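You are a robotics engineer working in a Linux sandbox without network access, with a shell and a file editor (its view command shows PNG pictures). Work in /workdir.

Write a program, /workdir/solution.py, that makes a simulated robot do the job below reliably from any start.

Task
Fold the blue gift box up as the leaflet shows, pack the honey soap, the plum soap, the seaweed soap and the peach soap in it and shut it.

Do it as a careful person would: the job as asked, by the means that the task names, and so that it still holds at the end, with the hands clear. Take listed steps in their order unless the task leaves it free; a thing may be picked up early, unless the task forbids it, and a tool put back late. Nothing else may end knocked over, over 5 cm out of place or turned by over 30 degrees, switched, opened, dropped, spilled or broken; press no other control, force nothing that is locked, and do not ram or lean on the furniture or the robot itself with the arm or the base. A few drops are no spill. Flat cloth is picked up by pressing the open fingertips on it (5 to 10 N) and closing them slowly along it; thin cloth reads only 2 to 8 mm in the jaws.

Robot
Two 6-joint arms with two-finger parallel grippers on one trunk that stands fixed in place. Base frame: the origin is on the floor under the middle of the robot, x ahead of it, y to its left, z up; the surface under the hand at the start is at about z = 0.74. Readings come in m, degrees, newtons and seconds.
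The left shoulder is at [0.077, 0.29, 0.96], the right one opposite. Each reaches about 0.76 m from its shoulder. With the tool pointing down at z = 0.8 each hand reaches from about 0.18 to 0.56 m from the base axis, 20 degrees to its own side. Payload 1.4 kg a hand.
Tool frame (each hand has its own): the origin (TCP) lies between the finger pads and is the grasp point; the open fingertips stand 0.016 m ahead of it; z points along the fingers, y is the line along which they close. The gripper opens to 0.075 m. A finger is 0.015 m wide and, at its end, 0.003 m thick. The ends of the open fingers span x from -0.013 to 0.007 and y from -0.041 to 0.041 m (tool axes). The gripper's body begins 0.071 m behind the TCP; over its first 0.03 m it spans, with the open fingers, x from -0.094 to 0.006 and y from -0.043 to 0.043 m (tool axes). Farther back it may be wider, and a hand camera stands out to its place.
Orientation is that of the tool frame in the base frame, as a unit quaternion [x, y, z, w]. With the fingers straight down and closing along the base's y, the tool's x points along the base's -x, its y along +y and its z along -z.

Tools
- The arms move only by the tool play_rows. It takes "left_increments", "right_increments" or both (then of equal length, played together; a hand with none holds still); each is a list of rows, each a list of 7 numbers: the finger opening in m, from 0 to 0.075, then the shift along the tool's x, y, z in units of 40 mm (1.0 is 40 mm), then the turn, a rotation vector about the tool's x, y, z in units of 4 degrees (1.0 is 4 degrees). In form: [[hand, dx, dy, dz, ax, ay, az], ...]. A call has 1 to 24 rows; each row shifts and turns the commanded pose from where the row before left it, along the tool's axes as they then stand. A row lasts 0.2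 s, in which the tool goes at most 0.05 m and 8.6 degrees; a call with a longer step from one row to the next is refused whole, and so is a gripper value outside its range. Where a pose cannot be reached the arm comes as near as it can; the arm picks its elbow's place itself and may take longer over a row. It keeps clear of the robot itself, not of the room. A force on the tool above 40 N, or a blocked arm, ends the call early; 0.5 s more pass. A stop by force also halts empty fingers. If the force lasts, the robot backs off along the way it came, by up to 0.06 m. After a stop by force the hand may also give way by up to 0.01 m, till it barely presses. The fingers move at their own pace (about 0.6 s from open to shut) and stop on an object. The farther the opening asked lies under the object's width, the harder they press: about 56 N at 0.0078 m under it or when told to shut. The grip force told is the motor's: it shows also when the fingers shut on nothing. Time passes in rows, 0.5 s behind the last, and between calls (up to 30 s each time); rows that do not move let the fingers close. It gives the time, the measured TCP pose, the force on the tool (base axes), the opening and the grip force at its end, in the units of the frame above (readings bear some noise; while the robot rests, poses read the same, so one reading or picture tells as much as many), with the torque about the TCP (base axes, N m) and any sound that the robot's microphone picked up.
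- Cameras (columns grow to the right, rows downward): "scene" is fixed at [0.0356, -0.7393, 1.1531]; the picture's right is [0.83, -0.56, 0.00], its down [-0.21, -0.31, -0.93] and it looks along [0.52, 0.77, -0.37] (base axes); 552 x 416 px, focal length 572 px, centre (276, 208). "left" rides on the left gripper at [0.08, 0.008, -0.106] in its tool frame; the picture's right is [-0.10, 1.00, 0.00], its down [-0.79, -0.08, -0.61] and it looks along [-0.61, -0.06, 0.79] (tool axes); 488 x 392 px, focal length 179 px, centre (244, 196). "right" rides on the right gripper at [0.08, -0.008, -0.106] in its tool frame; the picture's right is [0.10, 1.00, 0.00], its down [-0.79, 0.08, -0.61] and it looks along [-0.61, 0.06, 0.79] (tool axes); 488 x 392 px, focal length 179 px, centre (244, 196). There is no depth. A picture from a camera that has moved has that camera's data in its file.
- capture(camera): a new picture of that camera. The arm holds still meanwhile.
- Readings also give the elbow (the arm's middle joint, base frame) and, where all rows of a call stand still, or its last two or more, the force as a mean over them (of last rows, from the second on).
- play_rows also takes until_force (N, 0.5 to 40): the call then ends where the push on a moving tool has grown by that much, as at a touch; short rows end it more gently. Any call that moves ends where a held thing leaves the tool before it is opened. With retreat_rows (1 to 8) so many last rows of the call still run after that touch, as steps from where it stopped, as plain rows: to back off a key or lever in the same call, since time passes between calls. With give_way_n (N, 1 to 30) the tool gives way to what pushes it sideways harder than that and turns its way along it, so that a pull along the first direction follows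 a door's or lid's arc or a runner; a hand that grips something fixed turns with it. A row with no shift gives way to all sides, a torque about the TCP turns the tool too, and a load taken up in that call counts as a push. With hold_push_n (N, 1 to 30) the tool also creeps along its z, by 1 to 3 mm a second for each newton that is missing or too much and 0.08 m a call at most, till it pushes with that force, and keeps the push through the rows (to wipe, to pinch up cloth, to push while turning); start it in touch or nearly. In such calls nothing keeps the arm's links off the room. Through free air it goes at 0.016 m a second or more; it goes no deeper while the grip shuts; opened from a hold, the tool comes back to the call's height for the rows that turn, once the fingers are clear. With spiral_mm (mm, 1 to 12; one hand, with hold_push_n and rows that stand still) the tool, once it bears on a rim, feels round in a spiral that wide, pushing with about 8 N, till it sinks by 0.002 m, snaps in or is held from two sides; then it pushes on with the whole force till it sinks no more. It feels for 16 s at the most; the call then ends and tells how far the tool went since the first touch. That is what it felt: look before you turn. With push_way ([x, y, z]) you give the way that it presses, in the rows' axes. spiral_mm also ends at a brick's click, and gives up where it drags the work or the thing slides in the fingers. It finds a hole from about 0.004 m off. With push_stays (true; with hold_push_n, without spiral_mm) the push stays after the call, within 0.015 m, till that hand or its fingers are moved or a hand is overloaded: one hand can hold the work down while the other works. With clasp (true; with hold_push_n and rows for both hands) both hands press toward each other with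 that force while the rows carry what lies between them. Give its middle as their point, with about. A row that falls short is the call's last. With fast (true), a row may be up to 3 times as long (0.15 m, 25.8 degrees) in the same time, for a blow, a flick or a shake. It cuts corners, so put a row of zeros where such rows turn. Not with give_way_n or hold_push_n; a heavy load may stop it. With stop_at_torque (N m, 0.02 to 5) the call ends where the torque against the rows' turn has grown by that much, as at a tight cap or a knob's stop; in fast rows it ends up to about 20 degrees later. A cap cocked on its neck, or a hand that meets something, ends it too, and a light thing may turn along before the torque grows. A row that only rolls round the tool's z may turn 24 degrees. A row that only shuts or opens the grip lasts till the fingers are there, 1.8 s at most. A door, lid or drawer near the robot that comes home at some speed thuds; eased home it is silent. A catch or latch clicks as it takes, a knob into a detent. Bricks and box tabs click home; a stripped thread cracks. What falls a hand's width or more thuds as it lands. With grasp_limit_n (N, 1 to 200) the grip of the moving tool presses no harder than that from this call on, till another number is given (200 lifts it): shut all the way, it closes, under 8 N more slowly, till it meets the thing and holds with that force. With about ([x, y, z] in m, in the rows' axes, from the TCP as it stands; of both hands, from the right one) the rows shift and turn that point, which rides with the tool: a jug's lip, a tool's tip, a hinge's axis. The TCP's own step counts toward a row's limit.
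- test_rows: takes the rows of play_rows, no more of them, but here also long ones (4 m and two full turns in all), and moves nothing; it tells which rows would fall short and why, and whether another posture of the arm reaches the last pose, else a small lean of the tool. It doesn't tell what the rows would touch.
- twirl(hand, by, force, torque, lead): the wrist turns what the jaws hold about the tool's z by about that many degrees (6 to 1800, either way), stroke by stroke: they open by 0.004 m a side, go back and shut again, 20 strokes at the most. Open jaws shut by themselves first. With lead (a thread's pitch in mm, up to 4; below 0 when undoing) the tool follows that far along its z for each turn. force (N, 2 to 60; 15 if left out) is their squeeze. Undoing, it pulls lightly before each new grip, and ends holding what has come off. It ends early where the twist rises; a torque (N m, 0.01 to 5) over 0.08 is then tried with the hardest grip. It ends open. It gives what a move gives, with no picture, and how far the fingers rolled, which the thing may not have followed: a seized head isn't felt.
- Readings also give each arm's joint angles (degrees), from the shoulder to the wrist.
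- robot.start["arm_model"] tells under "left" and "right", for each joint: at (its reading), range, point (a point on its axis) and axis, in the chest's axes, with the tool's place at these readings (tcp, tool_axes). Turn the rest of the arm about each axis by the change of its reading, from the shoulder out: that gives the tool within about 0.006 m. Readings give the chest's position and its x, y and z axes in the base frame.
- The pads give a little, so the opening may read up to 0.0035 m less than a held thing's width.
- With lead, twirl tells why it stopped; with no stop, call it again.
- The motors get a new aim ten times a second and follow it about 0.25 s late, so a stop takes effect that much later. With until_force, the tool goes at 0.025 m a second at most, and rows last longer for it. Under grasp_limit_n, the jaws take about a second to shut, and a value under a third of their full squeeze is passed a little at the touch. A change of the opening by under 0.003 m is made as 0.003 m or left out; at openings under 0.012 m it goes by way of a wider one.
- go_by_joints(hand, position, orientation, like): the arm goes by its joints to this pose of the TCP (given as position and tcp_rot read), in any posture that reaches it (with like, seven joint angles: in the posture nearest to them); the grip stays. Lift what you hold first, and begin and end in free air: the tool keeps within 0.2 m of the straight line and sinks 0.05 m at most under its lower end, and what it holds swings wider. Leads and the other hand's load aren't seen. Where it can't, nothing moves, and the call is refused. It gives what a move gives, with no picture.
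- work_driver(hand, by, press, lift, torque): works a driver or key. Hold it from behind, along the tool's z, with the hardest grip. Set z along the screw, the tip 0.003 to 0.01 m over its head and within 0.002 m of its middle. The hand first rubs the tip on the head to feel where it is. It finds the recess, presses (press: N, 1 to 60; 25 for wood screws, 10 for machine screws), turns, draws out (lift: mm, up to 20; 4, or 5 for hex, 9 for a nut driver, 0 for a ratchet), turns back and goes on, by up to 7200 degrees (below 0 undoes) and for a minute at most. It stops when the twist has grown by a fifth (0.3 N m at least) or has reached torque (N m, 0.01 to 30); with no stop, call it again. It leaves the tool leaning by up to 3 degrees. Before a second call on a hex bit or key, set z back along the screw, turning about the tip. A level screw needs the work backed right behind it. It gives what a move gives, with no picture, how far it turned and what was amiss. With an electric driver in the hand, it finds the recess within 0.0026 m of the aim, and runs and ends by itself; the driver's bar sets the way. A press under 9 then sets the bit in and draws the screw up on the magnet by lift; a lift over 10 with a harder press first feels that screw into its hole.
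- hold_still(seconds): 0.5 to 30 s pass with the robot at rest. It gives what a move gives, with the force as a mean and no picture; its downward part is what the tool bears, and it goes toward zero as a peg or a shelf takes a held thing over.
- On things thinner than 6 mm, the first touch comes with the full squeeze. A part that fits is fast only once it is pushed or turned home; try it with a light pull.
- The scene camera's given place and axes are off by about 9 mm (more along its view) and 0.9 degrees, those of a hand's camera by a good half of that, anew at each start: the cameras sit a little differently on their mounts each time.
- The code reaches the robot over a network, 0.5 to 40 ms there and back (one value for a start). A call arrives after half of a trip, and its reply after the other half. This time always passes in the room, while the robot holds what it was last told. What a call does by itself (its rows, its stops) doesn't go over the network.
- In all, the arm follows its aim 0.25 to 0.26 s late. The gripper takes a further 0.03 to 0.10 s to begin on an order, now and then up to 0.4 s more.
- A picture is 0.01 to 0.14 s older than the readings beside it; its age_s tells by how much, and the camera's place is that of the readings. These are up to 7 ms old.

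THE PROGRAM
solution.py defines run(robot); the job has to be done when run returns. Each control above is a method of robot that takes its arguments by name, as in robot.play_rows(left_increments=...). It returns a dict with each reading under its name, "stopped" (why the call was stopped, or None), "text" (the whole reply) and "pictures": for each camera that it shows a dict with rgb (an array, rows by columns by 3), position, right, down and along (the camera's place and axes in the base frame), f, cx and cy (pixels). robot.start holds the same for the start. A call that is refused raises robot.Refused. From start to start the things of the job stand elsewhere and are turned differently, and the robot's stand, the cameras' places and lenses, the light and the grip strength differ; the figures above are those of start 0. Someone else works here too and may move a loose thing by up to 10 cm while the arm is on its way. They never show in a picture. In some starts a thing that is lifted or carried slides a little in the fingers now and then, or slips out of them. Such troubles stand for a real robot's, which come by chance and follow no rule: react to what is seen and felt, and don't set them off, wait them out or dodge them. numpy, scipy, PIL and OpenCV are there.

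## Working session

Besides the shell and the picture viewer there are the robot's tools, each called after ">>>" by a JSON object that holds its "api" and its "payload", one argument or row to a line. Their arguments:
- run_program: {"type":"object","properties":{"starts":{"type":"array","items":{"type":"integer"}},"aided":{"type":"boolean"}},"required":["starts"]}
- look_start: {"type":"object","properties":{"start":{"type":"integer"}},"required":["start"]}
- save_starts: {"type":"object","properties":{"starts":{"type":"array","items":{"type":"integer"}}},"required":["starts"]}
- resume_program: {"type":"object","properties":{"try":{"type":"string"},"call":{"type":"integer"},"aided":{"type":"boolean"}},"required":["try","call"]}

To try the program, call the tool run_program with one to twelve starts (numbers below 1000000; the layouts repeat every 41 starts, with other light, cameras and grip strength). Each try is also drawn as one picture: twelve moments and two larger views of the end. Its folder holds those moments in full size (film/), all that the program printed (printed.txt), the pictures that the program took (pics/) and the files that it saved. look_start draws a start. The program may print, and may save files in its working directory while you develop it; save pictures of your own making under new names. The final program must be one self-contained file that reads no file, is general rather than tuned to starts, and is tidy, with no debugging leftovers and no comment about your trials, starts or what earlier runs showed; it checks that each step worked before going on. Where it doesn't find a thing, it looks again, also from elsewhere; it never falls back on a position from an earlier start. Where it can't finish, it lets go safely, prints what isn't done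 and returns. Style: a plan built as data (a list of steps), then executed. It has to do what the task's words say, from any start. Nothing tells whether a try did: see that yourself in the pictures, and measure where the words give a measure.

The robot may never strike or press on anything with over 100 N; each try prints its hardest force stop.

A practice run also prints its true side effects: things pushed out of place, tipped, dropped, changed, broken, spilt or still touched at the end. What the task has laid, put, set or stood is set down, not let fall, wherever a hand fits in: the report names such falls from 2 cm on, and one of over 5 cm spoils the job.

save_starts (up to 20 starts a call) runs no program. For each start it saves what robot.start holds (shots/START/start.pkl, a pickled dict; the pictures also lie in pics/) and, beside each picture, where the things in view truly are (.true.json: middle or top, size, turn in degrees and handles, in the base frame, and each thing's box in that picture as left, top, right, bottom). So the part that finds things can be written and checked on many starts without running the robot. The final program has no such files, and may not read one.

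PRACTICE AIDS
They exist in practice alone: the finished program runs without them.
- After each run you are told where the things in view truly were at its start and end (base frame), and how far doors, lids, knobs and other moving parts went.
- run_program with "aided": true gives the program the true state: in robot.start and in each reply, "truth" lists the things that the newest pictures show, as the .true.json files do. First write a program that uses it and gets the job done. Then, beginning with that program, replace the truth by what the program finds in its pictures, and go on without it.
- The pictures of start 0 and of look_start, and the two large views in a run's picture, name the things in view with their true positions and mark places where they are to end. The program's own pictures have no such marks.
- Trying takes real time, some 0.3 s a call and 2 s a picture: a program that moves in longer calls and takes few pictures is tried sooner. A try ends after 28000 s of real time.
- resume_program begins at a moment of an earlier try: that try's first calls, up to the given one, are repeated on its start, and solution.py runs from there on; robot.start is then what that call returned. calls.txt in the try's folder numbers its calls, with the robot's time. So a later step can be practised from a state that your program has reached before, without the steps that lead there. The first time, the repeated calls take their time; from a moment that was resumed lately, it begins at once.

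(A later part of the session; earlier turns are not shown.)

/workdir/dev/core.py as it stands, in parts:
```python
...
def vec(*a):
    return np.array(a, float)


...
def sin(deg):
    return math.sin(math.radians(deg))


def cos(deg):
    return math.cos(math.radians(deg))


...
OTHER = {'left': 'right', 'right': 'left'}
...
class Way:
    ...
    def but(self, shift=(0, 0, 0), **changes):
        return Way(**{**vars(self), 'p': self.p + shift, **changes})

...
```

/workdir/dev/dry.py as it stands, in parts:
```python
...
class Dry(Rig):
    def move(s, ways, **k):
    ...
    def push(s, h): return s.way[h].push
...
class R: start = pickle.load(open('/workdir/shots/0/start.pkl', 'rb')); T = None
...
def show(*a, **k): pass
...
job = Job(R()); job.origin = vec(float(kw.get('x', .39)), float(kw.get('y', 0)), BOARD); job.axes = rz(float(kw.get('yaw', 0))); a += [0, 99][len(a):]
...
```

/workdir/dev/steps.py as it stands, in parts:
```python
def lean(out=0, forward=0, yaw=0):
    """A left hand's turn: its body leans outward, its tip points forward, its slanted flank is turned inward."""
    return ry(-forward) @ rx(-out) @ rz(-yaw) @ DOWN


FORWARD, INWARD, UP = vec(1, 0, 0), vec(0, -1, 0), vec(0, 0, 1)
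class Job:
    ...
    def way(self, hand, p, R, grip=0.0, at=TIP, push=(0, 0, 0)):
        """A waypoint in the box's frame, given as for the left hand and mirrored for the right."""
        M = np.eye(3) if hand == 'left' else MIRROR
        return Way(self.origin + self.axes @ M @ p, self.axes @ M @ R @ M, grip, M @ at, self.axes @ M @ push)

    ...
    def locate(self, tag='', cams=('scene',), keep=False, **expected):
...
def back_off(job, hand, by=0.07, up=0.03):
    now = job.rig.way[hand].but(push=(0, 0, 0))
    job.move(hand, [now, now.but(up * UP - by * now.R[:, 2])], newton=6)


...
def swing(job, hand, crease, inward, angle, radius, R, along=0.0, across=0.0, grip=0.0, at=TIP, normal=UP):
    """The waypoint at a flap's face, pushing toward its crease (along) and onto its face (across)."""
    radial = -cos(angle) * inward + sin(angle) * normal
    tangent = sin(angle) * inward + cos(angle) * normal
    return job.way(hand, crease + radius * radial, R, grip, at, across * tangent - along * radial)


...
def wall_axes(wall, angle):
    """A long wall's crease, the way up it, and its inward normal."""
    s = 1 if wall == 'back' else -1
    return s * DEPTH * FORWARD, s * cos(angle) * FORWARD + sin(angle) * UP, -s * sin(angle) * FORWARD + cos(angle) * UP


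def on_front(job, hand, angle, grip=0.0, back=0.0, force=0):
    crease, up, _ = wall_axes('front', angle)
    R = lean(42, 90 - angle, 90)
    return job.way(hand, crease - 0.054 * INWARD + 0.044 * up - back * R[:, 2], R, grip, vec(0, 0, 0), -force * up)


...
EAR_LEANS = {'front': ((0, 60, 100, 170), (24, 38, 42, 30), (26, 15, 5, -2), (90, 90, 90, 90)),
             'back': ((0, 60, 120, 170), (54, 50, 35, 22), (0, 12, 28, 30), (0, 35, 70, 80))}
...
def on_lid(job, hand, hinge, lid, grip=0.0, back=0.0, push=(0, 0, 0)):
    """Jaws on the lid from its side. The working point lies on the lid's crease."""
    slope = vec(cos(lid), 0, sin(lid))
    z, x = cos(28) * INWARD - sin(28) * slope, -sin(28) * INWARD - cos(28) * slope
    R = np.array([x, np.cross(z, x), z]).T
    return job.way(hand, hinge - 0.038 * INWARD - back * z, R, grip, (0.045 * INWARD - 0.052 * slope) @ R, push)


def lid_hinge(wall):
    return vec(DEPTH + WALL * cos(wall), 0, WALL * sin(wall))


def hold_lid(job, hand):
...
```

```bash
cd /workdir; cat dev/steps.py; cat dev/devtail.py; cat dev/mk.py; cat dev/log
```

```text
def lean(out=0, forward=0, yaw=0):
    """A left hand's turn: its body leans outward, its tip points forward, its slanted flank is turned inward."""
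    return ry(-forward) @ rx(-out) @ rz(-yaw) @ DOWN


FORWARD, INWARD, UP = vec(1, 0, 0), vec(0, -1, 0), vec(0, 0, 1)


class Job:
    def __init__(self, robot):
        self.rig = Rig(robot)
        self.origin, self.axes, self.folds = vec(0, 0, 0), np.eye(3), {}

    def way(self, hand, p, R, grip=0.0, at=TIP, push=(0, 0, 0)):
        """A waypoint in the box's frame, given as for the left hand and mirrored for the right."""
        M = np.eye(3) if hand == 'left' else MIRROR
        return Way(self.origin + self.axes @ M @ p, self.axes @ M @ R @ M, grip, M @ at, self.axes @ M @ push)

    def local(self, p):
        return (p - self.origin) @ self.axes

    def move(self, hand, ways, **options):
        self.rig.move({hand: ways}, **options)

    def locate(self, tag='', cams=('scene',), keep=False, **expected):
        self.folds.update({k.replace('_', ' '): v for k, v in expected.items()})
        if self.rig.robot.T is None: return
        angles(self, tag, cams)
        for k, t in self.rig.robot.T.items():
            if 'now' in t: self.folds[k.replace(' wall top', ' top').replace(' wall', '').replace('lid wing', 'wing').replace('lid tuck', 'tuck')] = t['now']
        if keep: return
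        b = self.rig.robot.T['box']
        self.origin, self.axes = vec(*b['centre'][:2], BOARD), rz(b['yaw'] + 90)


def press(job, hand, p, R, force=18, side=(0, 0)):
    spot = job.way(hand, (*p, CARD), R)
    job.move(hand, [spot.but(0.07 * UP - 0.04 * spot.R[:, 2]), spot.but(0.015 * UP)])
    job.move(hand, [spot, job.way(hand, (*p, CARD), R, push=(*side, -force))], step=0.005)


def back_off(job, hand, by=0.07, up=0.03):
    now = job.rig.way[hand].but(push=(0, 0, 0))
    job.move(hand, [now, now.but(up * UP - by * now.R[:, 2])], newton=6)


def bear(job, hand, force):
    job.move(hand, job.rig.way[hand].but(push=-force * UP), newton=5)


def park(job, hand):
    job.move(hand, job.way(hand, (-0.06, 0.23, 0.13), lean(20, 10, 30)))


def swing(job, hand, crease, inward, angle, radius, R, along=0.0, across=0.0, grip=0.0, at=TIP, normal=UP):
    """The waypoint at a flap's face, pushing toward its crease (along) and onto its face (across)."""
    radial = -cos(angle) * inward + sin(angle) * normal
    tangent = sin(angle) * inward + cos(angle) * normal
    return job.way(hand, crease + radius * radial, R, grip, at, across * tangent - along * radial)


def stroke_edge(job, hand, crease, inward, radius, back, stages):
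    """Presses the fingertips on a flap's edge and draws it up. Tells how many stages the edge stayed with them."""
    rig, R = job.rig, lean(back, 20)
    at = min((vec(x, y, 0.016) for x in (-0.003, 0.007) for y in (-0.003, 0.003)), key=lambda c: R @ c @ (UP - 0.5 * inward))

    def flat(gap, z, forward=0, down=0):
        return job.way(hand, crease - (radius + gap) * inward + z * UP, R, 0, at, forward * inward - down * UP)

    def overshoot():
        way = rig.way[hand]
        return (rig.point(hand) - way.p) @ (job.way(hand, crease, R).p - way.p) / radius

    job.move(hand, [flat(0.025, 0.035), flat(0.015, 0.012)])
    job.move(hand, [flat(0.015, 0, 0, 5), flat(-0.01, -0.003, 1, 5), flat(0, 0, stages[0][0][1], 5)], step=0.006, newton=2)
    most, angle, held = overshoot() + 0.009, 0, 0
    out = [round(overshoot() * 1000)]
    for stage in stages:
        job.move(hand, [swing(job, hand, crease, inward, a, radius, R, force, 1, at=at) for a, force in stage], newton=2)
        angle = stage[-1][0]
        out.append(round(overshoot() * 1000))
        if overshoot() > most:
            break
        held += 1
    print('   stroke', back, out, held)
    job.move(hand, [swing(job, hand, crease, inward, a, radius + d, R, at=at) for a, d in ((angle, 0.008), (max(angle - 15, 15), 0.03))], newton=4)
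    return held


def pry(job, hand, flap, crease, radius):
    """Lifts a flat flap by friction on its edge, far enough to stay ajar."""
    lift = [[(a, 8) for a in range(2, 21, 2)], [(a, 8) for a in range(23, 45, 3)]]
    widen = [[(a, min(6, 8 - a / 10)) for a in range(3, 70, 4)]]
    for back in (-5, -1, 3, -8, 8, -3, 12, 1) * 2:
        if stroke_edge(job, hand, crease, INWARD, radius, back, lift):
            job.locate('lift', (hand,))
            stroke_edge(job, hand, crease, INWARD, radius, 18, widen)
            job.locate('widen', (hand,), **{flap: 25})
            if job.folds[flap] > 17:
                return
    raise Trouble('a flap would not lift')


def drag(job):
    if job.rig.robot.T is None: return
    job.locate()
    if job.origin[0] < 0.385: return
    ways = {h: job.way(h, (0.02, 0.075, CARD), lean(22)) for h in HANDS}
    shift = vec(0.37 - 0.02 - job.origin[0], 0, 0)
    job.rig.move({h: [w.but(0.06 * UP), w.but(0.015 * UP)] for h, w in ways.items()})
    job.rig.move({h: [w, w.but(push=(0, 0, -5))] for h, w in ways.items()}, step=0.005)
    job.rig.move({h: [w.but(shift, push=(-2.5, 0, -5)), w.but(shift, push=(0, 0, -3)), w.but(shift + 0.06 * UP)] for h, w in ways.items()}, step=0.01)
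    job.locate()


def pry_side(job, hand):
    park(job, hand)
    press(job, OTHER[hand], (0.0, 0.0), lean(38, 0, 30), 20, side=(0, -4))
    pry(job, hand, hand + ' inner', vec(0, 0.1606, 0), 0.06)
    back_off(job, OTHER[hand])
    park(job, OTHER[hand])


def pry_wing(job):
    job.move('right', job.way('right', (0.12, 0.2, 0.1), lean(0, 20)))
    press(job, 'left', (0.18, 0.03), lean(38, 20, 20), 20, side=(0, -4))
    pry(job, 'right', 'right wing', vec(0.188, 0.0878, 0), 0.048)
    back_off(job, 'left')


def raise_back(job):
    hand, crease = 'right', vec(DEPTH, 0.078, 0)
    press(job, 'left', (-0.01, 0.06), lean(38, 5, 30))
    R = lean(50, 10, 0)
    job.move(hand, [job.way(hand, p, R) for p in ((0.155, 0.175, 0.05), (0.155, 0.16, 0.015))])
    ways = [job.way(hand, (0.155, y, 0.008), R, push=(0, -f, 0)) for y, f in ((0.145, 0), (0.1, 2))]
    ways += [swing(job, hand, vec(DEPTH, y, 0), -FORWARD, a, r, lean(52, 10 - a / 6), 0, 1.5) for a, r, y in ((15, 0.098, 0.09), (30, 0.09, 0.078), (60, 0.078, 0.078), (90, 0.078, 0.078))]
    job.move(hand, ways, step=0.01)
    show(job, hand); job.locate(90)
    job.move(hand, [swing(job, hand, vec(DEPTH, y, 0), -FORWARD, a, r, lean(52, 10 - a / 6)) for a, r, y in ((60, 0.078, 0.085), (30, 0.085, 0.09), (12, 0.09, 0.1), (15, 0.09, 0.18))]
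             + [job.way(hand, (0.1, 0.21, 0.1), lean(30, 10))], step=0.02)
    job.locate('rel', back=24)


def tip_back(job):
    hand = 'left'
    back_off(job, hand, 0.05)
    R = lean(22, 12, 10)
    job.move(hand, [job.way(hand, (0.1, 0.05, 0.1), R), job.way(hand, (0.125, 0.03, 0.07), R)])
    job.folds['back'] = 0
    job.move(hand, [swing(job, hand, vec(DEPTH, 0.03, 0), -FORWARD, a, 0.075, R) for a in (35, 15, 2)] + [job.way(hand, (0.131, 0.03, CARD), R, push=(0, 0, -14))], step=0.008)
    job.locate('tipped', keep=True)


def pinch_front(job):
    hand = 'right'
    def hold(tilt, angle, grip, back=0.0, down=0):
        crease = vec(DEPTH - 2 * DEPTH * cos(tilt), 0.066, 2 * DEPTH * sin(tilt))
        return job.way(hand, crease + (0.04 + back) * vec(-cos(angle), 0, sin(angle)), lean(20, 90 - angle, 90), grip, vec(0, 0, 0), -down * UP)
    job.move(hand, [job.way(hand, (-0.08, 0.15, 0.15), lean(20, 20, 60), 0.07), hold(25, 62, 0.07, 0.055), hold(25, 52, 0.07, 0.02), hold(25, 52, 0.07)], step=0.02)
    job.locate('at', ('scene', 'right'), keep=True)
    job.move(hand, [hold(25, 52, 0)] * 4)
    show(job, hand); job.locate('shut', keep=True)
    back_off(job, 'left', 0.05, 0.08)
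    job.move(hand, [hold(12, 70, 0), hold(0, 92, 0, down=3), hold(0, 55, 0, down=3)], step=0.008, turn=5)
    show(job, hand); job.locate('up', keep=True)
    press(job, 'left', (-0.03, 0.07), lean(30, 20, 90), 20)
    job.move(hand, [hold(0, 55, 0.03)] * 3 + [hold(0, 60, 0.03, 0.07), job.way(hand, (-0.02, 0.2, 0.13), lean(25, 10, 45))])
    job.locate('done', front=45)


def flatten_back(job):
    hand = 'right'
    R = lean(50, 5)
    job.move(hand, [job.way(hand, p, R) for p in ((0.11, 0.2, 0.09), (0.135, 0.17, 0.015), (0.135, 0.13, 0.012))])
    def arc(points, across, along=0, step=0.012):
        job.move(hand, [swing(job, hand, vec(DEPTH, 0.072, 0), -FORWARD, a, r, lean(50, np.interp(a, (10, 70), (5, -6))), along, across) for a, r in points], step=step)
        show(job, hand)
    arc(((20, 0.08), (40, 0.078), (60, 0.076), (80, 0.07), (95, 0.06), (110, 0.052), (125, 0.048), (140, 0.046)), 3); job.locate(140)
    arc([(a, 0.05) for a in (125, 110)], 0); job.locate(110)
    bear(job, 'left', 2); job.locate('light')
    arc([(a, 0.055) for a in range(95, 49, -15)], 0); job.locate('rel')
    job.move(hand, job.way(hand, (0.1, 0.2, 0.07), lean(50, 0)))
    back_off(job, 'left', 0.06, 0.03); job.locate('gone', back=70, lid=-12)


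def hold_base(job, hand):
    job.locate()
    park(job, OTHER[hand])
    press(job, hand, (0.04, 0.064), lean(33, 5, 90), 20)


def let_go(job, hand):
    back_off(job, hand, 0.04, 0.07)


def fold_front(job):
    hand = 'right'
    crease = vec(-DEPTH, 0.05, 0)
    def edge(a):
        return job.way(hand, crease + 0.06 * vec(-cos(a), 0, sin(a)) + vec(-0.003, 0, -0.014), lean(27, 13, 90), push=(1.5, 0, 0))
    def face(a, f):
        return swing(job, hand, crease, FORWARD, a, 0.048, lean(27, np.interp(a, (90, 130), (13, 8)), 90), 0, f)
    job.move(hand, [job.way(hand, p, lean(27, 13, 90)) for p in ((-0.11, 0.1, 0.1), (-0.128, 0.05, 0.07), (-0.125, 0.05, 0.018))])
    job.folds['front'] = 0
    job.move(hand, [edge(a) for a in (35, 55, 70)] + [face(a, 3) for a in (85, 100, 115, 130)] + [face(145, 6), face(160, 14)], step=0.012); show(job, hand); job.locate(160)
    job.move(hand, face(172, 24), step=0.012); show(job, hand); job.locate(172)
    job.move(hand, [face(a, 0) for a in (150, 130, 115)], step=0.012, newton=5); job.locate(115)
    bear(job, 'left', 3)
    job.move(hand, [face(a, 0) for a in range(100, 69, -15)], step=0.012); job.locate('rel', front=90, left_front_ear=-39, right_front_ear=-39)
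    bear(job, 'left', 20)
    job.move(hand, [job.way(hand, p, lean(27, 13, 90)) for p in ((-0.085, 0.05, 0.05), (-0.1, 0.09, 0.09))])


def wall_axes(wall, angle):
    """A long wall's crease, the way up it, and its inward normal."""
    s = 1 if wall == 'back' else -1
    return s * DEPTH * FORWARD, s * cos(angle) * FORWARD + sin(angle) * UP, -s * sin(angle) * FORWARD + cos(angle) * UP


def on_front(job, hand, angle, grip=0.0, back=0.0, force=0):
    crease, up, _ = wall_axes('front', angle)
    R = lean(42, 90 - angle, 90)
    return job.way(hand, crease - 0.054 * INWARD + 0.044 * up - back * R[:, 2], R, grip, vec(0, 0, 0), -force * up)


def hold_front(job, hand):
    job.locate()
    angle = job.folds['front']
    job.move(hand, [on_front(job, hand, angle, 0.035, back) for back in (0.09, 0.05)])
    job.move(hand, on_front(job, hand, angle, 0.035), step=0.012)
    job.move(hand, [on_front(job, hand, angle)] * 6 + [on_front(job, hand, angle, force=8)], grasp_limit_n=15)
    show(job, hand)


def release(job, hand, by=0.06):
    now = job.rig.way[hand].but(push=(0, 0, 0))
    job.move(hand, [now] + [now.but(grip=0.025)] * 2, newton=6)
    back_off(job, hand, by, 0.02)


EAR_LEANS = {'front': ((0, 60, 100, 170), (24, 38, 42, 30), (26, 15, 5, -2), (90, 90, 90, 90)),
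             'back': ((0, 60, 120, 170), (54, 50, 35, 22), (0, 12, 28, 30), (0, 35, 70, 80))}


def fold_ear(job, hand, wall):
    holder = OTHER[hand]
    job.move(holder, on_front(job, holder, 77 if wall == 'front' else 90, force=8), turn=5)
    job.locate()
    crease, up, normal = wall_axes(wall, job.folds[wall])
    crease = crease - 0.0935 * INWARD + 0.026 * up
    knots, *turns = EAR_LEANS[wall]

    def at(a, force=0, radius=0.036):
        return swing(job, hand, crease + np.interp(a, (-50, 0), (0.008, 0)) * up, INWARD, a, radius, lean(*(np.interp(a, knots, t) for t in turns)), 0, force, normal=normal)

    first = round(job.folds.get(hand + ' ' + wall + ' ear', 0)) - 28
    start = at(first, 0, 0.04)
    above = 0.055 * up if wall == 'front' else -0.05 * start.R[:, 2]
    job.move(hand, [start.but(above + 0.02 * UP), start.but(above), start])
    job.folds[hand + ' ' + wall + ' ear'] = 91
    job.move(hand, [at(a, 1) for a in np.linspace(first + 15, 135, 10)], step=0.01); show(job, hand); job.locate(135, keep=True)
    job.move(hand, [at(a, 1.4) for a in (150, 165, 176)], step=0.01); show(job, hand); job.locate(176, ('scene', hand), keep=True)
    job.move(hand, [at(a) for a in range(150, 74, -15)], step=0.015)
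    back_off(job, hand, 0.06, 0.05)
    job.locate('rel', ('scene', hand), back=66)


def on_lid(job, hand, hinge, lid, grip=0.0, back=0.0, push=(0, 0, 0)):
    """Jaws on the lid from its side. The working point lies on the lid's crease."""
    slope = vec(cos(lid), 0, sin(lid))
    z, x = cos(28) * INWARD - sin(28) * slope, -sin(28) * INWARD - cos(28) * slope
    R = np.array([x, np.cross(z, x), z]).T
    return job.way(hand, hinge - 0.038 * INWARD - back * z, R, grip, (0.045 * INWARD - 0.052 * slope) @ R, push)


def lid_hinge(wall):
    return vec(DEPTH + WALL * cos(wall), 0, WALL * sin(wall))


def hold_lid(job, hand):
    job.locate()
    wall, roll = job.folds['back'], 70
    lid = wall + job.folds.get('lid', 0)
    hinge = lid_hinge(wall) + 0.052 * vec(cos(lid) - cos(roll), 0, sin(lid) - sin(roll))
    job.move(hand, [on_lid(job, hand, hinge, roll + 8, 0.06, 0.085).but(0.02 * UP), on_lid(job, hand, hinge, roll + 4, 0.06, 0.07)])
    job.move(hand, on_lid(job, hand, hinge, roll, 0.06), step=0.015)
    job.move(hand, [on_lid(job, hand, lid_hinge(wall), roll)] * 6, grasp_limit_n=50); show(job, hand); job.locate('pinched', ('scene', hand), keep=True)
    job.move(hand, [on_lid(job, hand, lid_hinge(90), 66, push=(-1.5, 0, 0)), on_lid(job, hand, lid_hinge(90), 66, push=(-3.5, 0, -11))], step=0.008, turn=5)
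    show(job, hand); job.locate('upright', ('scene', hand), back=90, lid=-24)


def flatten_wing(job, hand):
    job.locate()

    def at(a, lid, force=0):
        slope, normal = vec(cos(lid), 0, sin(lid)), vec(-sin(lid), 0, cos(lid))
        return swing(job, hand, vec(DEPTH, 0.0878, WALL) + 0.062 * slope, INWARD, a, 0.036, lean(35, 25, 60), 0, -force, normal=normal)

    start = at(100, 66)
    job.move(hand, [start.but(-0.05 * start.R[:, 2] + 0.02 * UP), start])
    job.move(hand, [at(60, 66), at(30, 66, 0.3), at(0, 66, 0.5), at(-14, 66, 0.5)], step=0.01); show(job, hand); job.locate('pushed', ('scene', hand), keep=True)
    job.move(hand, [at(10, 66), at(50, 66)], step=0.015)
    job.move(hand, job.way(hand, (-0.02, 0.2, 0.13), lean(45, 15, 20)))
    job.locate('rel', ('scene', hand))


def roll_side(job, hand):
    job.locate()
    crease, R = vec(-0.012, WIDTH, 0), lean(52, 10)
    job.move(hand, [job.way(hand, p, R) for p in ((-0.012, 0.24, 0.09), (-0.012, 0.24, 0.02), (-0.012, 0.235, 0.009))], step=0.02)
    job.move(hand, [job.way(hand, (-0.012, y, 0.008), R, push=(0, -1.5, 0)) for y in (0.19, 0.15)]
             + [swing(job, hand, crease, INWARD, a, 0.044, lean(np.interp(a, (20, 80), (52, 70)), 10 + a / 6), 0, 1.3) for a in (15, 35, 55, 75, 86)], step=0.012)
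    show(job, hand); job.locate('up', ('scene', hand), keep=True)

    def jaws(fold, low, part=1.0):
        y, z = 0.004 + 0.042 * sin(fold), 0.062 + 0.042 * cos(fold) - low
        grip = part * math.hypot(y, z)
        return job.way(hand, (-0.012, WIDTH + 0.002, low), lean(math.degrees(math.atan2(z, y)), 25), grip, vec(0.002, grip / 2, 0.016), np.interp(fold, (90, 150), (1, 0)) * INWARD)

    job.move(hand, [jaws(28, 0.044, part) for part in np.linspace(0.1, 1, 8)])
    show(job, hand); job.locate('open', ('scene', hand), keep=True)
    for part in (range(32, 69, 4), range(72, 101, 4), range(104, 141, 4), range(144, 169, 4)):
        job.move(hand, [jaws(a, np.interp(a, (50, 160), (0.044, 0.022))) for a in part])
        show(job, hand); job.locate(part[-1], ('scene', hand), keep=True)
    job.move(hand, [job.way(hand, (-0.012, WIDTH - 0.003, 0.022), lean(0, 25))] * 8, grasp_limit_n=20)
    show(job, hand); job.locate('shut', ('scene', hand), keep=True)
    job.folds.update({hand + ' outer': 90, hand + ' top': 90, hand + ' inner': 90})


def test_release(job, hand):
    job.move(hand, [job.way(hand, (-0.012, WIDTH - 0.003, 0.022), lean(0, 25), 0.03)] * 4)
    show(job, hand); job.locate('released', ('scene', hand), keep=True)
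    back_off(job, hand, 0.08)
    job.locate('away', ('scene', hand), keep=True)


PLAN = [('drag', drag), ('pry right', pry_side, 'right'), ('pry left', pry_side, 'left'), ('pry wing', pry_wing),
        ('raise back', raise_back), ('tip back', tip_back), ('pinch front', pinch_front), ('flatten back', flatten_back),
        ('hold', hold_base, 'left'), ('fold front', fold_front), ('go', let_go, 'left'), ('hold', hold_front, 'left'),
        ('ear', fold_ear, 'right', 'front'), ('ear', fold_ear, 'right', 'back'), ('hold', hold_front, 'right'), ('go', release, 'left'),
        ('ear', fold_ear, 'left', 'front'), ('ear', fold_ear, 'left', 'back'), ('lid', hold_lid, 'left'), ('go', release, 'right'), ('wing', flatten_wing, 'right'),
        ('roll', roll_side, 'right'), ('release', test_release, 'right')]

# ---------------------------------------------------------------- development only
import builtins, pickle, base64, traceback
np.set_printoptions(precision=4, suppress=True, linewidth=200)
_LOG = open('log.txt', 'w')
def print(*a, **k): builtins.print(*a, file=_LOG, flush=True)
class Proxy:
    def __init__(s, r, n): s._r = r; s.n = n; s.start = r.start; s.Refused = r.Refused; s.T = {}; s.note(r.start)
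    def note(s, rep):
        for t in rep.get('truth', []) or []: s.T[t['name'].replace('blue gift ', '').replace('box ', '')] = t
        for l in rep['text'].split('\n'):
            if not l.startswith(('t:', 'left_', 'right_', 'chest', 'taken', 'left joints allow', 'right joints allow', 'every row')): print('   NOTE', s.n, l[:150])
    def __getattr__(s, k):
        def call(**a):
            rep = getattr(s._r, k)(**a); s.n += 1; s.note(rep); return rep
        return call
def show(job, h, tag=''):
    g = job.rig; w = g.way[h]
    print(' t%.0f' % g.last['t'], tag, h[0], (job.local(w.p) * 1000).round(), 'err', ((g.point(h) - w.p) * 1000).round(), 'F', g.push(h).round(1), 'g%.1f' % (g.opening(h) * 1000))
def angles(job, tag='', cams=('scene',)):
    for c in cams: job.rig.robot.capture(camera=c)
    T = job.rig.robot.T; short = lambda k: ''.join(w[0] for w in k.split())
    print('  #%d' % job.rig.robot.n, tag, ' '.join('%s=%.0f' % (short(k), t['now']) for k, t in sorted(T.items()) if 'now' in t and abs(t['now']) > 1), T['box']['centre'], T['box']['yaw'], T['box']['tilt'] or '')
def plain(o):
    if isinstance(o, Way): return ('Way', plain(vars(o)))
    if isinstance(o, dict): return {k: plain(v) for k, v in o.items()}
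    if isinstance(o, np.ndarray): return ('arr', o.tolist())
    if isinstance(o, (list, tuple)): return (type(o).__name__, [plain(v) for v in o])
    if isinstance(o, np.generic): return o.item()
    return o
def unplain(o):
    if isinstance(o, dict): return {k: unplain(v) for k, v in o.items()}
    if isinstance(o, tuple): return Way(**unplain(o[1])) if o[0] == 'Way' else np.array(o[1]) if o[0] == 'arr' else {'list': list, 'tuple': tuple}[o[0]](unplain(v) for v in o[1])
    return o
def run(robot):
    st = unplain(pickle.loads(base64.b64decode(STATE))) if STATE else None
    r = Proxy(robot, st['n'] if st else 0)
    if st: r.start = {**st['last'], 'arm_model': st['model'], 'pictures': {}}; r.T = st['T']
    job = Job(r); g = job.rig; states = {}; first = 0
    if st: g.told, g.way, g.q = st['rig']; vars(job).update(st['job']); first = st['k']
    for k, (name, action, *args) in enumerate(PLAN):
        if k < first: continue
        if k >= STOP: break
        keep = {a: b for a, b in g.last.items() if a not in ('pictures', 'truth', 'arm_model')}
        states[k] = plain(dict(n=r.n, k=k, last=keep, model=r.start['arm_model'], T=r.T, rig=(g.told, g.way, g.q), job={a: b for a, b in vars(job).items() if a not in ('rig', 'shots')}))
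        pickle.dump(states, open('states.pkl', 'wb'))
        print('STEP', k, name, '#%d' % r.n)
        try: action(job, *args)
        except Exception as e:
            print('FAILED', repr(e)); print(''.join(traceback.format_exc().splitlines(True)[1:-1]) if not isinstance(e, Trouble) else [(f.name, f.line[:70]) for f in traceback.extract_tb(e.__traceback__)[1:-1]][:2]); angles(job, 'end', ('scene', 'left', 'right')); return
    else: k += 1
    keep = {a: b for a, b in g.last.items() if a not in ('pictures', 'truth', 'arm_model')}
    states[k] = plain(dict(n=r.n, k=k, last=keep, model=r.start['arm_model'], T=r.T, rig=(g.told, g.way, g.q), job={a: b for a, b in vars(job).items() if a not in ('rig', 'shots')}))
    pickle.dump(states, open('states.pkl', 'wb'))
"""mk.py [try step] [stop=N]: builds the development solution.py"""
import sys, glob, pickle, base64, os
a = [x for x in sys.argv[1:] if '=' not in x]; kw = dict(x.split('=') for x in sys.argv[1:] if '=' in x)
state = ''
if a:
    d = sorted(glob.glob('/workdir/runs/*'))[-1] if a[0] == 'last' else sorted(glob.glob('/workdir/runs/%s*' % a[0]))[0]
    st = pickle.load(open(d + '/states.pkl', 'rb'))[int(a[1])]; state = base64.b64encode(pickle.dumps(st)).decode()
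    print('resume', os.path.basename(d), 'call', st['n'])
parts = kw.get('parts', 'core,model,steps').split(',')
src = '\n'.join(open('/workdir/dev/%s.py' % p).read() for p in parts + ['devtail']) + '\nSTATE = %r\nSTOP = %s\n' % (state, kw.get('stop', 99))
compile(src, 's', 'exec'); open('/workdir/solution.py', 'w').write(src)
#!/bin/bash
cd /workdir; for d in $(ls -d runs/* | tail -${1:-1}); do [ -n "$1" ] && echo "== $d"; cat $d/log.txt; done
```

```bash
cd /workdir; cat runs/044_start23/log.txt | cut -c1-220; cat dev/dry.py dev/opt.py; ls runs/044_start23 runs/044_start23/pics | head -30
```

```text
STEP 7 flatten back #124
 t249  r [ 21. -72.  30.] err [12.  0. 10.] F [-3.1  1.6 -5. ] g0.0
  #127 140 bw=138 fw=42 liw=24 riw=20 rlw=27 rwt=1 [0.398, -0.012, 0.75] -88.0 
   NOTE 128 the left forearm leant on something, up to 7 N
 t250  r [ 39. -72.  47.] err [1. 0. 5.] F [-0.4  0.2 -1.2] g0.0
  #129 110 bw=137 fw=42 liw=24 riw=20 rlw=27 rwt=1 [0.398, -0.012, 0.75] -88.0 
   NOTE 130 the left forearm leant on something, up to 8 N
  #131 light bw=97 fw=41 liw=24 l=-8 riw=20 rlw=27 rwt=1 [0.387, -0.013, 0.75] -92.0 
 t253  r [ 91. -72.  42.] err [-0.  1.  3.] F [ 0.5  0.5 -0.8] g0.0
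  #133 rel bw=72 fw=41 liw=24 l=-8 riw=20 rlw=27 rwt=1 [0.383, -0.015, 0.75] -95.0 
  #136 gone bw=67 fw=41 liw=24 l=-8 riw=20 rlw=27 rwt=1 [0.383, -0.015, 0.75] -95.0 
STEP 8 hold #136
  #137  bw=67 fw=41 liw=24 l=-8 riw=20 rlw=27 rwt=1 [0.383, -0.015, 0.75] -95.0 
STEP 9 fold front #140
 t272  r [-11. -50.  16.] err [-3. -1.  7.] F [  7.5   2.2 -20.6] g0.0
  #143 160 bw=66 fw=154 lfe=-36 liw=24 l=-8 rfe=-36 riw=20 rlw=27 rwt=1 [0.386, -0.017, 0.75] -93.0 
 t273  r [ -8. -50.   7.] err [-11.  -1.   3.] F [  5.6   1.4 -29.5] g0.0
  #145 172 bw=66 fw=165 lfe=-78 liw=24 l=-8 rfe=-78 riw=20 rlw=27 rwt=1 [0.386, -0.017, 0.75] -93.0 
  #147 115 bw=66 fw=126 lfe=-39 liw=24 l=-8 rfe=-39 riw=20 rlw=27 rwt=1 [0.386, -0.017, 0.75] -93.0 
  #150 rel bw=66 fw=89 lfe=-39 liw=24 l=-8 rfe=-39 riw=20 rlw=27 rwt=1 [0.387, -0.017, 0.75] -93.0 
STEP 10 go #152
STEP 11 hold #153
  #154  bw=66 fw=89 lfe=-39 liw=24 l=-8 rfe=-39 riw=20 rlw=27 rwt=1 [0.387, -0.017, 0.75] -93.0 
 t291  l [-57.  54.  44.] err [ 0.  2. -2.] F [-0.4  0.4 -6.7] g1.9
STEP 12 ear #157
  #159  bw=64 fw=72 lfe=-38 liw=24 l=-8 rfe=-41 riw=20 rlw=27 rwt=1 [0.39, -0.018, 0.752] -93.0 2
 t299  r [-40. -68.  32.] err [-71. -30. -10.] F [  7.5   8.3 -11.8] g0.0
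  #162 135 bw=64 fw=74 lfe=-32 liw=24 l=-8 rfe=-39 riw=20 rlw=27 rwt=1 [0.389, -0.016, 0.752] -93.0 1
 t300  r [-61. -58.  26.] err [-52. -29.  -6.] F [ 4.6  5.4 -7.9] g0.0
  #165 176 bw=64 fw=74 lfe=-32 liw=24 l=-8 rfe=-40 riw=20 rlw=27 rwt=1 [0.389, -0.016, 0.752] -93.0 1
  #169 rel bw=63 fw=71 lfe=-32 liw=24 l=-8 rfe=5 riw=20 rlw=27 row=1 rwt=1 [0.403, -0.005, 0.752] -88.0 1
STEP 13 ear #169
  #171  bw=63 fw=85 lfe=-32 liw=24 l=-8 rfe=5 riw=20 rlw=27 row=1 rwt=1 [0.404, -0.006, 0.75] -88.0 
 t315  r [ 45. -68.  35.] err [ 2. -0.  4.] F [ 1.6  1.4 -2.2] g0.0
  #174 135 bw=59 fw=85 lfe=-32 liw=24 l=-8 rbe=120 rfe=4 riw=20 rlw=64 rwt=1 [0.409, 0.002, 0.75] -85.0 
 t316  r [ 66. -58.  24.] err [ 5. -0.  5.] F [ 1.4  0.4 -1.9] g0.0
  #177 176 bw=45 fw=85 lfe=-32 liw=24 l=-8 rbe=153 rfe=4 riw=20 rlw=64 rwt=1 [0.409, 0.002, 0.75] -85.0 
  #181 rel bw=45 fw=85 lfe=-32 liw=24 l=-8 rbe=78 rfe=4 riw=20 rlw=64 rwt=1 [0.409, 0.001, 0.75] -85.0 
STEP 14 hold #181
  #182  bw=45 fw=85 lfe=-32 liw=24 l=-8 rbe=78 rfe=4 riw=20 rlw=64 rwt=1 [0.409, 0.001, 0.75] -85.0 
 t329  r [-60. -54.  44.] err [ 0. -3. -0.] F [ 0.9  1.  -8.9] g1.5
STEP 15 go #185
STEP 16 ear #187
  #189  bw=50 fw=78 lfe=-32 liw=24 l=-8 rbe=77 rfe=4 riw=20 rlw=64 rwt=1 [0.41, 0.001, 0.751] -85.0 
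 t340  l [-36.  68.  31.] err [-4. -2. -0.] F [-0.6  0.   0.3] g0.0
  #192 135 bw=50 fw=78 lfe=154 liw=24 l=-8 rbe=77 rfe=4 riw=20 rlw=64 rwt=1 [0.412, 0.0, 0.75] -86.0 
 t341  l [-59.  58.  26.] err [5. 3. 1.] F [-2.2 -1.  -0.8] g0.0
  #195 176 bw=50 fw=77 lfe=172 liw=24 l=-8 rbe=77 rfe=4 riw=20 rlw=64 rwt=1 [0.412, 0.0, 0.75] -86.0 
  #199 rel bw=50 fw=78 lfe=91 liw=24 l=-8 rbe=77 rfe=4 riw=20 rlw=64 rwt=1 [0.412, 0.0, 0.75] -86.0 
STEP 17 ear #199
  #201  bw=50 fw=91 lfe=91 liw=24 l=-8 rbe=77 rfe=4 riw=20 rlw=64 rwt=1 [0.412, 0.0, 0.75] -86.0 
 t355  l [53. 68. 36.] err [ 0. -1.  3.] F [ 1.3 -0.9 -1.9] g0.0
  #204 135 bw=54 fw=91 lbe=138 lfe=91 liw=24 l=-9 rbe=77 rfe=4 riw=20 rlw=64 rwt=1 [0.412, 0.0, 0.75] -86.0 
 t356  l [71. 58. 21.] err [3. 0. 3.] F [ 0.5 -0.1 -1.1] g0.0
  #207 176 bw=47 fw=91 lbe=168 lfe=91 liw=24 l=-9 rbe=77 rfe=4 riw=20 rlw=64 rwt=1 [0.412, 0.0, 0.75] -86.0 
  #211 rel bw=47 fw=91 lbe=86 lfe=91 liw=24 l=-9 rbe=77 rfe=4 riw=20 rlw=64 rwt=1 [0.412, 0.0, 0.75] -86.0 
STEP 18 lid #211
  #212  bw=47 fw=91 lbe=86 lfe=91 liw=24 l=-9 rbe=77 rfe=4 riw=20 rlw=64 rwt=1 [0.412, 0.0, 0.75] -86.0 
 t365  l [97. 38. 44.] err [-2.  2.  2.] F [-0.  -0.7 -0.8] g1.5
  #217 pinched bw=50 fw=90 lbe=86 lfe=91 liw=24 llw=1 l=24 rbe=77 rfe=4 riw=20 rlw=64 rwt=1 [0.414, 0.0, 0.75] -87.0 
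 t368  l [56. 38. 60.] err [ 5.  6. -4.] F [ -4.2  -1.  -10.9] g1.1
  #220 upright bw=83 fw=90 lbe=86 lfe=91 liw=24 llw=1 l=-10 rbe=77 rfe=4 riw=20 rlw=64 rwt=1 [0.414, 0.0, 0.75] -87.0 
STEP 19 go #220
STEP 20 wing #222
  #223  bw=83 fw=90 lbe=86 lfe=91 liw=24 llw=1 l=-10 rbe=77 rfe=4 riw=20 rlw=64 rwt=1 [0.414, 0.0, 0.75] -87.0 
 t375  r [  89. -123.  113.] err [-1.  0.  0.] F [ 0.6  0.1 -0.4] g0.0
  #227 pushed bw=83 fw=90 lbe=86 lfe=91 liw=24 llw=1 l=-10 rbe=77 rfe=4 riw=20 rlw=-22 rwt=1 [0.414, 0.0, 0.75] -87.0 
  #231 rel bw=83 fw=90 lbe=86 lfe=91 liw=24 llw=1 l=-10 rbe=77 rfe=4 riw=20 rlw=4 rwt=1 [0.414, 0.0, 0.75] -87.0 
STEP 21 roll #231
  #232  bw=83 fw=90 lbe=86 lfe=91 liw=24 llw=1 l=-10 rbe=77 rfe=4 riw=20 rlw=4 rwt=1 [0.414, 0.0, 0.75] -87.0 
 t385  r [-12. -99.  44.] err [  5. -36. -24.] F [ 5.  21.3 -1.4] g0.0
  #236 up bw=83 fw=90 lbe=86 lfe=91 liw=24 llw=4 l=2 rbe=77 rfe=6 riw=34 rlw=4 row=3 rwt=18 [0.415, 0.02, 0.762] -86.0 12
 t387  r [-12. -98.  44.] err [ 1. -1. -2.] F [-0.5  0.7  0.3] g59.9
  #239 open bw=48 fw=90 lbe=86 lfe=91 liw=24 llw=3 l=34 rbe=105 rfe=106 riw=21 rlw=4 row=99 rwt=12 [0.369, 0.006, 0.763] -86.0 11
 t390  r [-12. -98.  40.] err [-0.  7.  6.] F [ 0.6  0.1 -1.7] g57.3
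  #242 68 bw=43 fw=90 lbe=86 lfe=91 liw=24 llw=3 l=35 rbe=122 rfe=133 riw=30 rlw=4 row=113 rwt=18 [0.368, 0.006, 0.76] -86.0 7
 t392  r [-12. -98.  34.] err [-4. 13.  8.] F [ 2.  -0.5 -3.4] g51.4
  #245 100 bw=36 fw=90 lbe=86 lfe=91 liw=24 llw=3 l=35 rbe=128 rfe=149 riw=37 rlw=4 row=122 rwt=25 [0.367, 0.006, 0.753] -86.0 2
 t395  r [-12. -98.  26.] err [ 7. 27. 18.] F [ 2.2 -2.6 -5.7] g32.2
  #248 140 bw=36 fw=90 lbe=86 lfe=91 liw=24 llw=3 l=35 rbe=136 rfe=159 riw=42 rlw=4 row=128 rwt=57 [0.367, 0.005, 0.754] -86.0 2
 t396  r [-12. -98.  22.] err [ 9. 40. 26.] F [ 4.3 -3.7 -9.9] g13.7
  #251 168 bw=40 fw=90 lbe=86 lfe=91 liw=24 llw=2 l=36 rbe=136 rfe=159 riw=27 rlw=4 row=126 rwt=75 [0.367, 0.004, 0.757] -86.0 4
   NOTE 252 stopped in row 5 (right hand): the held thing left the tool; the commanded pose is now the measured one
FAILED Trouble('a move ended early: stopped in row 5 (right hand): the held thing left the tool; the commanded pose is now the measured one')
[('roll_side', 'job.move(hand, [job.way(hand, (-0.012, WIDTH - 0.003, 0.022), lean(0, '), ('move', 'self.rig.move({hand: ways}, **options)')]
  #255 end bw=46 fw=90 lbe=86 lfe=91 liw=24 llw=3 l=25 rbe=140 rfe=150 riw=21 rlw=4 row=127 rwt=38 [0.375, 0.001, 0.75] -86.0 
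"""dry.py [first step] [last step] : follows the waypoints ideally and reports tight spots"""
import sys, pickle; sys.path.insert(0, '/workdir/dev')
import numpy as np
from fitcoll import frames, gap, stack, centres
SP = np.load('/workdir/dev/spheres.npy'); SP[SP[:, 0] == 3, 4] += .006
kw = dict(x.split('=') for x in sys.argv[1:] if '=' in x); a = [int(x) for x in sys.argv[1:] if '=' not in x]
exec('\n'.join(open('/workdir/dev/%s.py' % p).read() for p in ['core', 'model', 'steps'] + ([kw['x_']] if 'x_' in kw else [])))
import cv2
def cloud(g, h):
    P = []; N = []
    for s in (1, -1):
        for d in np.linspace(0.022, .087, 8):
            for x in np.linspace(.007, -.003 - 1.045 * d, 6):
                for y in (g / 2, g / 2 + .003 + .27 * d * (1 - .5 * (.007 - x) / .1)): P.append((x, s * y, .016 - d)); N.append('finger')
    for x in np.linspace(-.094, .006, 6):
        for y in np.linspace(-.047, .047, 7):
            for z in (-.071, -.1): P.append((x, y, z)); N.append('palm')
    for x in (-.014, .014):
        for y in (-.014, .014):
            for z in (-.014, .014): P.append((.085 + x, y + .008 * SIDE[h], -.11 + z)); N.append('cam')
    for x in np.linspace(0, .08, 6): P.append((x, 0, -.105)); N.append('rod')
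    return np.array(P), N
def panel_dist(P, folds):
    out = {}
    for n, (R, t) in panel_frames(folds).items():
        L = (P - t) @ R; poly = (np.array(PANELS[n][3]) * 1000).astype(np.float32)
        d = np.array([max(0, -cv2.pointPolygonTest(poly, (float(x * 1000), float(y * 1000)), True)) for x, y in L[:, :2]]) / 1000
        out[n] = np.hypot(d, L[:, 2] - .001)
    return out
class Dry(Rig):
    def move(s, ways, **k):
        ways = {h: w if isinstance(w, list) else [w] for h, w in ways.items()}; bad = {}
        def note(key, v, lim):
            if v < lim: bad[key] = min(bad.get(key, 999), round(v))
        for k in range(max(map(len, ways.values()))):
            ends = {h: w[min(k, len(w) - 1)] for h, w in ways.items()}
            for f in (.25, .5, .75, 1):
                now = {h: s.way[h].toward(ends[h], f) if h in ends else s.way[h] for h in HANDS}; F = {}
                for h, w in now.items():
                    q, e = s.arm[h].inverse(w.p - w.R @ w.at, w.R, s.q[h])
                    if e > 1e-3: q, e = min([(q, e), s.arm[h].inverse(w.p - w.R @ w.at, w.R, s.joints(h))], key=lambda r: r[1])
                    s.q[h] = q if e < 1e-3 else s.joints(h); F[h] = stack([frames(h, q)])
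                    if h not in ends: continue
                    r = s.arm[h].range; m = np.minimum(q - r[:, 0], r[:, 1] - q)
                    note(h[0] + ' IK', -e * 1000, -1); note('%s J%d' % (h[0], m.argmin() + 1), m.min(), 10)
                    P, N = cloud(w.grip, h); P = (P - w.at) @ w.R.T + w.p; C = centres(F[h], SP)[0][SP[:, 0] < 3]
                    rad = np.r_[np.zeros(len(P)), SP[SP[:, 0] < 3, 4]]; P = np.r_[P, C]; N = N + ['wrist'] * len(C)
                    z = (P[:, 2] - rad - BOARD) * 1000; z[np.array(N) == 'finger'] += 22; note(h[0] + ' low ' + N[z.argmin()], z.min(), 25)
                    note(h[0] + ' near', (P[:, 0] - rad)[P[:, 2] < .88].min() * 1000 if (P[:, 2] < .88).any() else 999, 175)
                    for n, d in panel_dist((P - job.origin) @ job.axes, job.folds).items():
                        d = (d - rad) * 1000; i = d.argmin()
                        if panel_frames(job.folds)[n][0][2, 2] < .99: note('%s %s/%s' % (h[0], N[i], n), d[i], 8)
                note('GAP', gap(F['left'], F['right'], SP)[0] * 1000, 25)
            s.way.update(ends)
        if any('IK' in k for k in bad): bad = {k: v for k, v in bad.items() if 'IK' in k or ' J' in k}
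        if 'all' not in kw: bad = {k: v for k, v in bad.items() if 'finger/' not in k}
        if bad and a[0] <= K: f = sys._getframe(1); f = f.f_back if f.f_code.co_name == 'move' else f; print('   ', f.f_code.co_name, f.f_lineno - OFF, bad)
    def torque(s, h): return np.zeros(3)
    def point(s, h): return s.way[h].p
    def push(s, h): return s.way[h].push
    def opening(s, h): return s.way[h].grip if h in s.way else .075
OFF = sum(open('/workdir/dev/%s.py' % p).read().count('\n') + 1 for p in ('core', 'model'))
class R: start = pickle.load(open('/workdir/shots/0/start.pkl', 'rb')); T = None
Rig = Dry
_print = print
def print(*a, **k):
    if 'stroke' not in str(a[0]): _print(*a, **k)
def show(*a, **k): pass
def angles(*a, **k): pass
job = Job(R()); job.origin = vec(float(kw.get('x', .39)), float(kw.get('y', 0)), BOARD); job.axes = rz(float(kw.get('yaw', 0))); a += [0, 99][len(a):]
for K, (name, action, *args) in enumerate(PLAN):
    if K > a[1]: break
    if K >= a[0]: print(K, name)
    action(job, *args)
import sys; sys.argv=['x','99','-1']; exec(open('/workdir/dev/dry.py').read())
import itertools
def clear(hand, w, folds, skip=(), low=.02):
    P, N = cloud(w.grip, hand); P = (P - w.at) @ w.R.T + w.p; L = (P - job.origin) @ job.axes; N = np.array(N)
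    out = {'board': (L[N != 'finger', 2].min() - low) * 1000}
    for n, (R, t) in panel_frames(folds).items():
        if n in skip or R[2, 2] > .99: continue
        Q = (L - t) @ R; poly = np.array(PANELS[n][3]); e = np.roll(poly, -1, 0) - poly
        d = Q[:, None, :2] - poly; f = np.clip((d * e).sum(-1) / (e * e).sum(-1), 0, 1)
        dist = np.linalg.norm(d - f[..., None] * e, axis=-1).min(1); cr = e[:, 0] * d[..., 1] - e[:, 1] * d[..., 0]
        dist[(cr >= 0).all(1) | (cr <= 0).all(1)] = 0
        out[n] = np.hypot(dist, Q[:, 2] - .001).min() * 1000
    k = min(out, key=out.get); return round(out[k]), k
runs/044_start23:
calls.txt
film
film.png
log.txt
pics
printed.txt
solution.py
states.pkl

runs/044_start23/pics:
158_scene.json
158_scene.png
161_scene.json
161_scene.png
163_scene.json
163_scene.png
165_scene.json
165_scene.png
167_scene.json
167_scene.png
170_scene.json
170_scene.png
171_scene.json
171_scene.png
178_scene.json
178_scene.png
180_scene.json
180_scene.png
182_scene.json
```

View /workdir/start0/pics/000_scene.png

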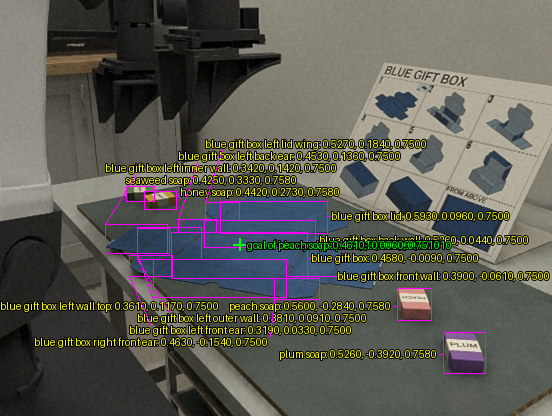

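```bash
cd /workdir; python3 - <<'E'
s=open('dev/steps.py').read()
a=s.index("EAR_LEANS = "); b=s.index("def on_lid")
s=s[:a]+'''EAR_LEANS = {'front': ((0, 60, 100, 170), (40, 40, 42, 30), (26, 15, 5, -2), (90, 90, 90, 90)),
             'back': ((0, 60, 120, 170), (54, 50, 35, 22), (0, 12, 28, 30), (0, 35, 70, 80))}


def fold_ear(job, hand, wall):
    holder = OTHER[hand]
    if wall == 'front':
        job.move(holder, on_front(job, holder, 77, force=8), turn=5)
        job.folds['front'] = 77
    job.locate()
    crease, up, normal = wall_axes(wall, job.folds[wall])
    crease = crease - 0.0935 * INWARD + 0.026 * up
    knots, *turns = EAR_LEANS[wall]

    def at(a, force=0):
        radius = 0.031 / cos(a) if a < 30 else 0.036
        return swing(job, hand, crease + np.interp(a, (-50, 0), (0.008, 0)) * up, INWARD, a, radius, lean(*(np.interp(a, knots, t) for t in turns)), 0, force, normal=normal)

    first = -58 if wall == 'front' else -33
    start = at(first)
    above = 0.055 * up if wall == 'front' else -0.05 * start.R[:, 2]
    job.move(hand, [start.but(above + 0.02 * UP), start.but(above), start])
    job.folds[hand + ' ' + wall + ' ear'] = 91
    job.move(hand, [at(a, 1) for a in np.linspace(first + 15, 135, 10)], step=0.01); show(job, hand); job.locate(135, keep=True)
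    job.move(hand, [at(a, 1.4) for a in (150, 165, 176)], step=0.01); show(job, hand); job.locate(176, ('scene', hand), keep=True)
    job.move(hand, [at(a) for a in range(150, 74, -15)], step=0.015)
    back_off(job, hand, 0.06, 0.05)
    if wall == 'front':
        job.move(holder, on_front(job, holder, 90, force=8), turn=5)
    job.locate('rel', ('scene', hand), front=89)


'''+s[b:]
a=s.index("def hold_lid"); b=s.index("def roll_side")
s=s[:a]+'''def hold_lid(job, hand):
    job.locate()
    wall, roll = job.folds['back'], 70
    lid = wall + job.folds.get('lid', 0)
    hinge = lid_hinge(wall) + 0.052 * vec(cos(lid) - cos(roll), 0, sin(lid) - sin(roll))
    job.move(hand, [on_lid(job, hand, hinge, roll + 8, 0.06, 0.085).but(0.02 * UP), on_lid(job, hand, hinge, roll + 4, 0.06, 0.07)])
    job.move(hand, on_lid(job, hand, hinge, roll, 0.06), step=0.015)
    job.move(hand, [on_lid(job, hand, lid_hinge(wall), roll)] * 6, grasp_limit_n=50); show(job, hand); job.locate('pinched', ('scene', hand), keep=True)


def set_back(job, hand, wall, lid, push):
    job.move(hand, [on_lid(job, hand, lid_hinge(wall), lid, push=(push[0], 0, 0)), on_lid(job, hand, lid_hinge(wall), lid, push=push)], step=0.008, turn=5)
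    show(job, hand); job.locate('set', ('scene', hand), back=wall, lid=lid - wall)


def flatten_wing(job, hand):
    job.locate()
    wall = job.folds['back']
    lid = wall + job.folds['lid']

    def at(a, force=0):
        slope, normal = vec(cos(lid), 0, sin(lid)), vec(-sin(lid), 0, cos(lid))
        return swing(job, hand, lid_hinge(wall) - 0.0878 * INWARD + 0.062 * slope, INWARD, a, 0.036, lean(35, 25, 60), 0, -force, normal=normal)

    start = at(80)
    job.move(hand, [start.but(-0.05 * start.R[:, 2] + 0.02 * UP), start])
    job.move(hand, [at(60), at(30, 0.3), at(0, 0.5), at(-14, 0.5)], step=0.01); show(job, hand); job.locate('pushed', ('scene', hand), keep=True)
    job.move(hand, [at(10), at(50)], step=0.015)
    job.move(hand, job.way(hand, (0.04, 0.2, 0.13), lean(45, 15, 20)))
    job.locate('rel', ('scene', hand))


'''+s[b:]
a=s.index("        ('ear', fold_ear, 'right', 'front')")
s=s[:a]+'''        ('ear', fold_ear, 'right', 'front'), ('hold', hold_front, 'right'), ('go', release, 'left'), ('ear', fold_ear, 'left', 'front'),
        ('lid', hold_lid, 'left'), ('go', release, 'right'), ('set', set_back, 'left', 78, 70, (-2, 0, -7)), ('wing', flatten_wing, 'right'), ('ear', fold_ear, 'right', 'back'),
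        ('lid', hold_lid, 'right'), ('go', release, 'left'), ('set', set_back, 'right', 78, 70, (-2, 0, -7)), ('ear', fold_ear, 'left', 'back'),
        ('set', set_back, 'right', 96, 72, (-3, 0, -12)), ('roll', roll_side, 'left'), ('release', test_release, 'left')]
'''
open('dev/steps.py','w').write(s)
E
python3 dev/dry.py 12 27 x=.39 y=-.017 yaw=-3 all=1
```

```text
12 ear
    fold_ear 249 {'l finger/front': 0}
    fold_ear 263 {'r J3': 1, 'r near': 168}
    fold_ear 265 {'r J3': 2, 'r near': 173, 'r finger/right front ear': 0}
    fold_ear 266 {'r finger/right front ear': 1, 'r finger/front': 0}
    fold_ear 267 {'r finger/front': 1, 'r finger/right front ear': 0}
    back_off 44 {'r finger/right front ear': 5}
    fold_ear 270 {'l finger/front': 0}
13 hold
    hold_front 232 {'r finger/front': 0}
14 go
    release 238 {'l finger/front': 1}
15 ear
    fold_ear 249 {'r finger/front': 0}
    fold_ear 263 {'l J3': 7}
    fold_ear 265 {'l J3': 8, 'l finger/left front ear': 0}
    fold_ear 266 {'l finger/left front ear': 1, 'l finger/front': 0}
    fold_ear 267 {'l finger/front': 1, 'l finger/left front ear': 0}
    back_off 44 {'l finger/left front ear': 5}
    fold_ear 270 {'r finger/front': 0}
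16 lid
    hold_lid 291 {'l J4': 6}
    hold_lid 293 {'l finger/lid': 0, 'l finger/tuck': 4, 'l finger/left wing': 0}
17 go
    release 238 {'r finger/front': 1}
18 set
    set_back 297 {'l finger/lid': 4, 'l finger/left wing': 0}
19 wing
    flatten_wing 312 {'r finger/right wing': 0}
    flatten_wing 313 {'r finger/right wing': 0}
20 ear
    fold_ear 265 {'r finger/right wing': 0, 'r palm/right wing': 1, 'r finger/right back ear': 0}
    fold_ear 266 {'r finger/right back ear': 3}
    fold_ear 267 {'r finger/right back ear': 0, 'r palm/right wing': 2}
    back_off 44 {'r palm/right wing': 4}
21 lid
    hold_lid 293 {'r finger/lid': 0, 'r finger/tuck': 1, 'r finger/right wing': 0}
22 go
    release 238 {'l finger/lid': 0, 'l finger/tuck': 1, 'l finger/left wing': 0}
    back_off 44 {'l J4': 2, 'l finger/left wing': 8}
23 set
    set_back 297 {'r finger/lid': 0, 'r finger/tuck': 1, 'r finger/right wing': 0}
24 ear
    fold_ear 265 {'l finger/left wing': 7, 'l palm/left wing': 5, 'l finger/left back ear': 0}
    fold_ear 266 {'l finger/left back ear': 3}
    fold_ear 267 {'l finger/left back ear': 0, 'l palm/left wing': 5}
25 set
    set_back 297 {'r finger/lid': 0, 'r finger/tuck': 2, 'r finger/right wing': 0}
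26 roll
    roll_side 321 {'l low palm': 25}
    roll_side 322 {'l low palm': 24, 'l finger/left inner': 0, 'l palm/left inner': 6, 'l low cam': 20}
    roll_side 331 {'l low cam': 22}
    roll_side 334 {'l finger/left front ear': 7}
    roll_side 334 {'l finger/left front ear': 1}
    roll_side 336 {'l finger/left front ear': 0}
27 release
```

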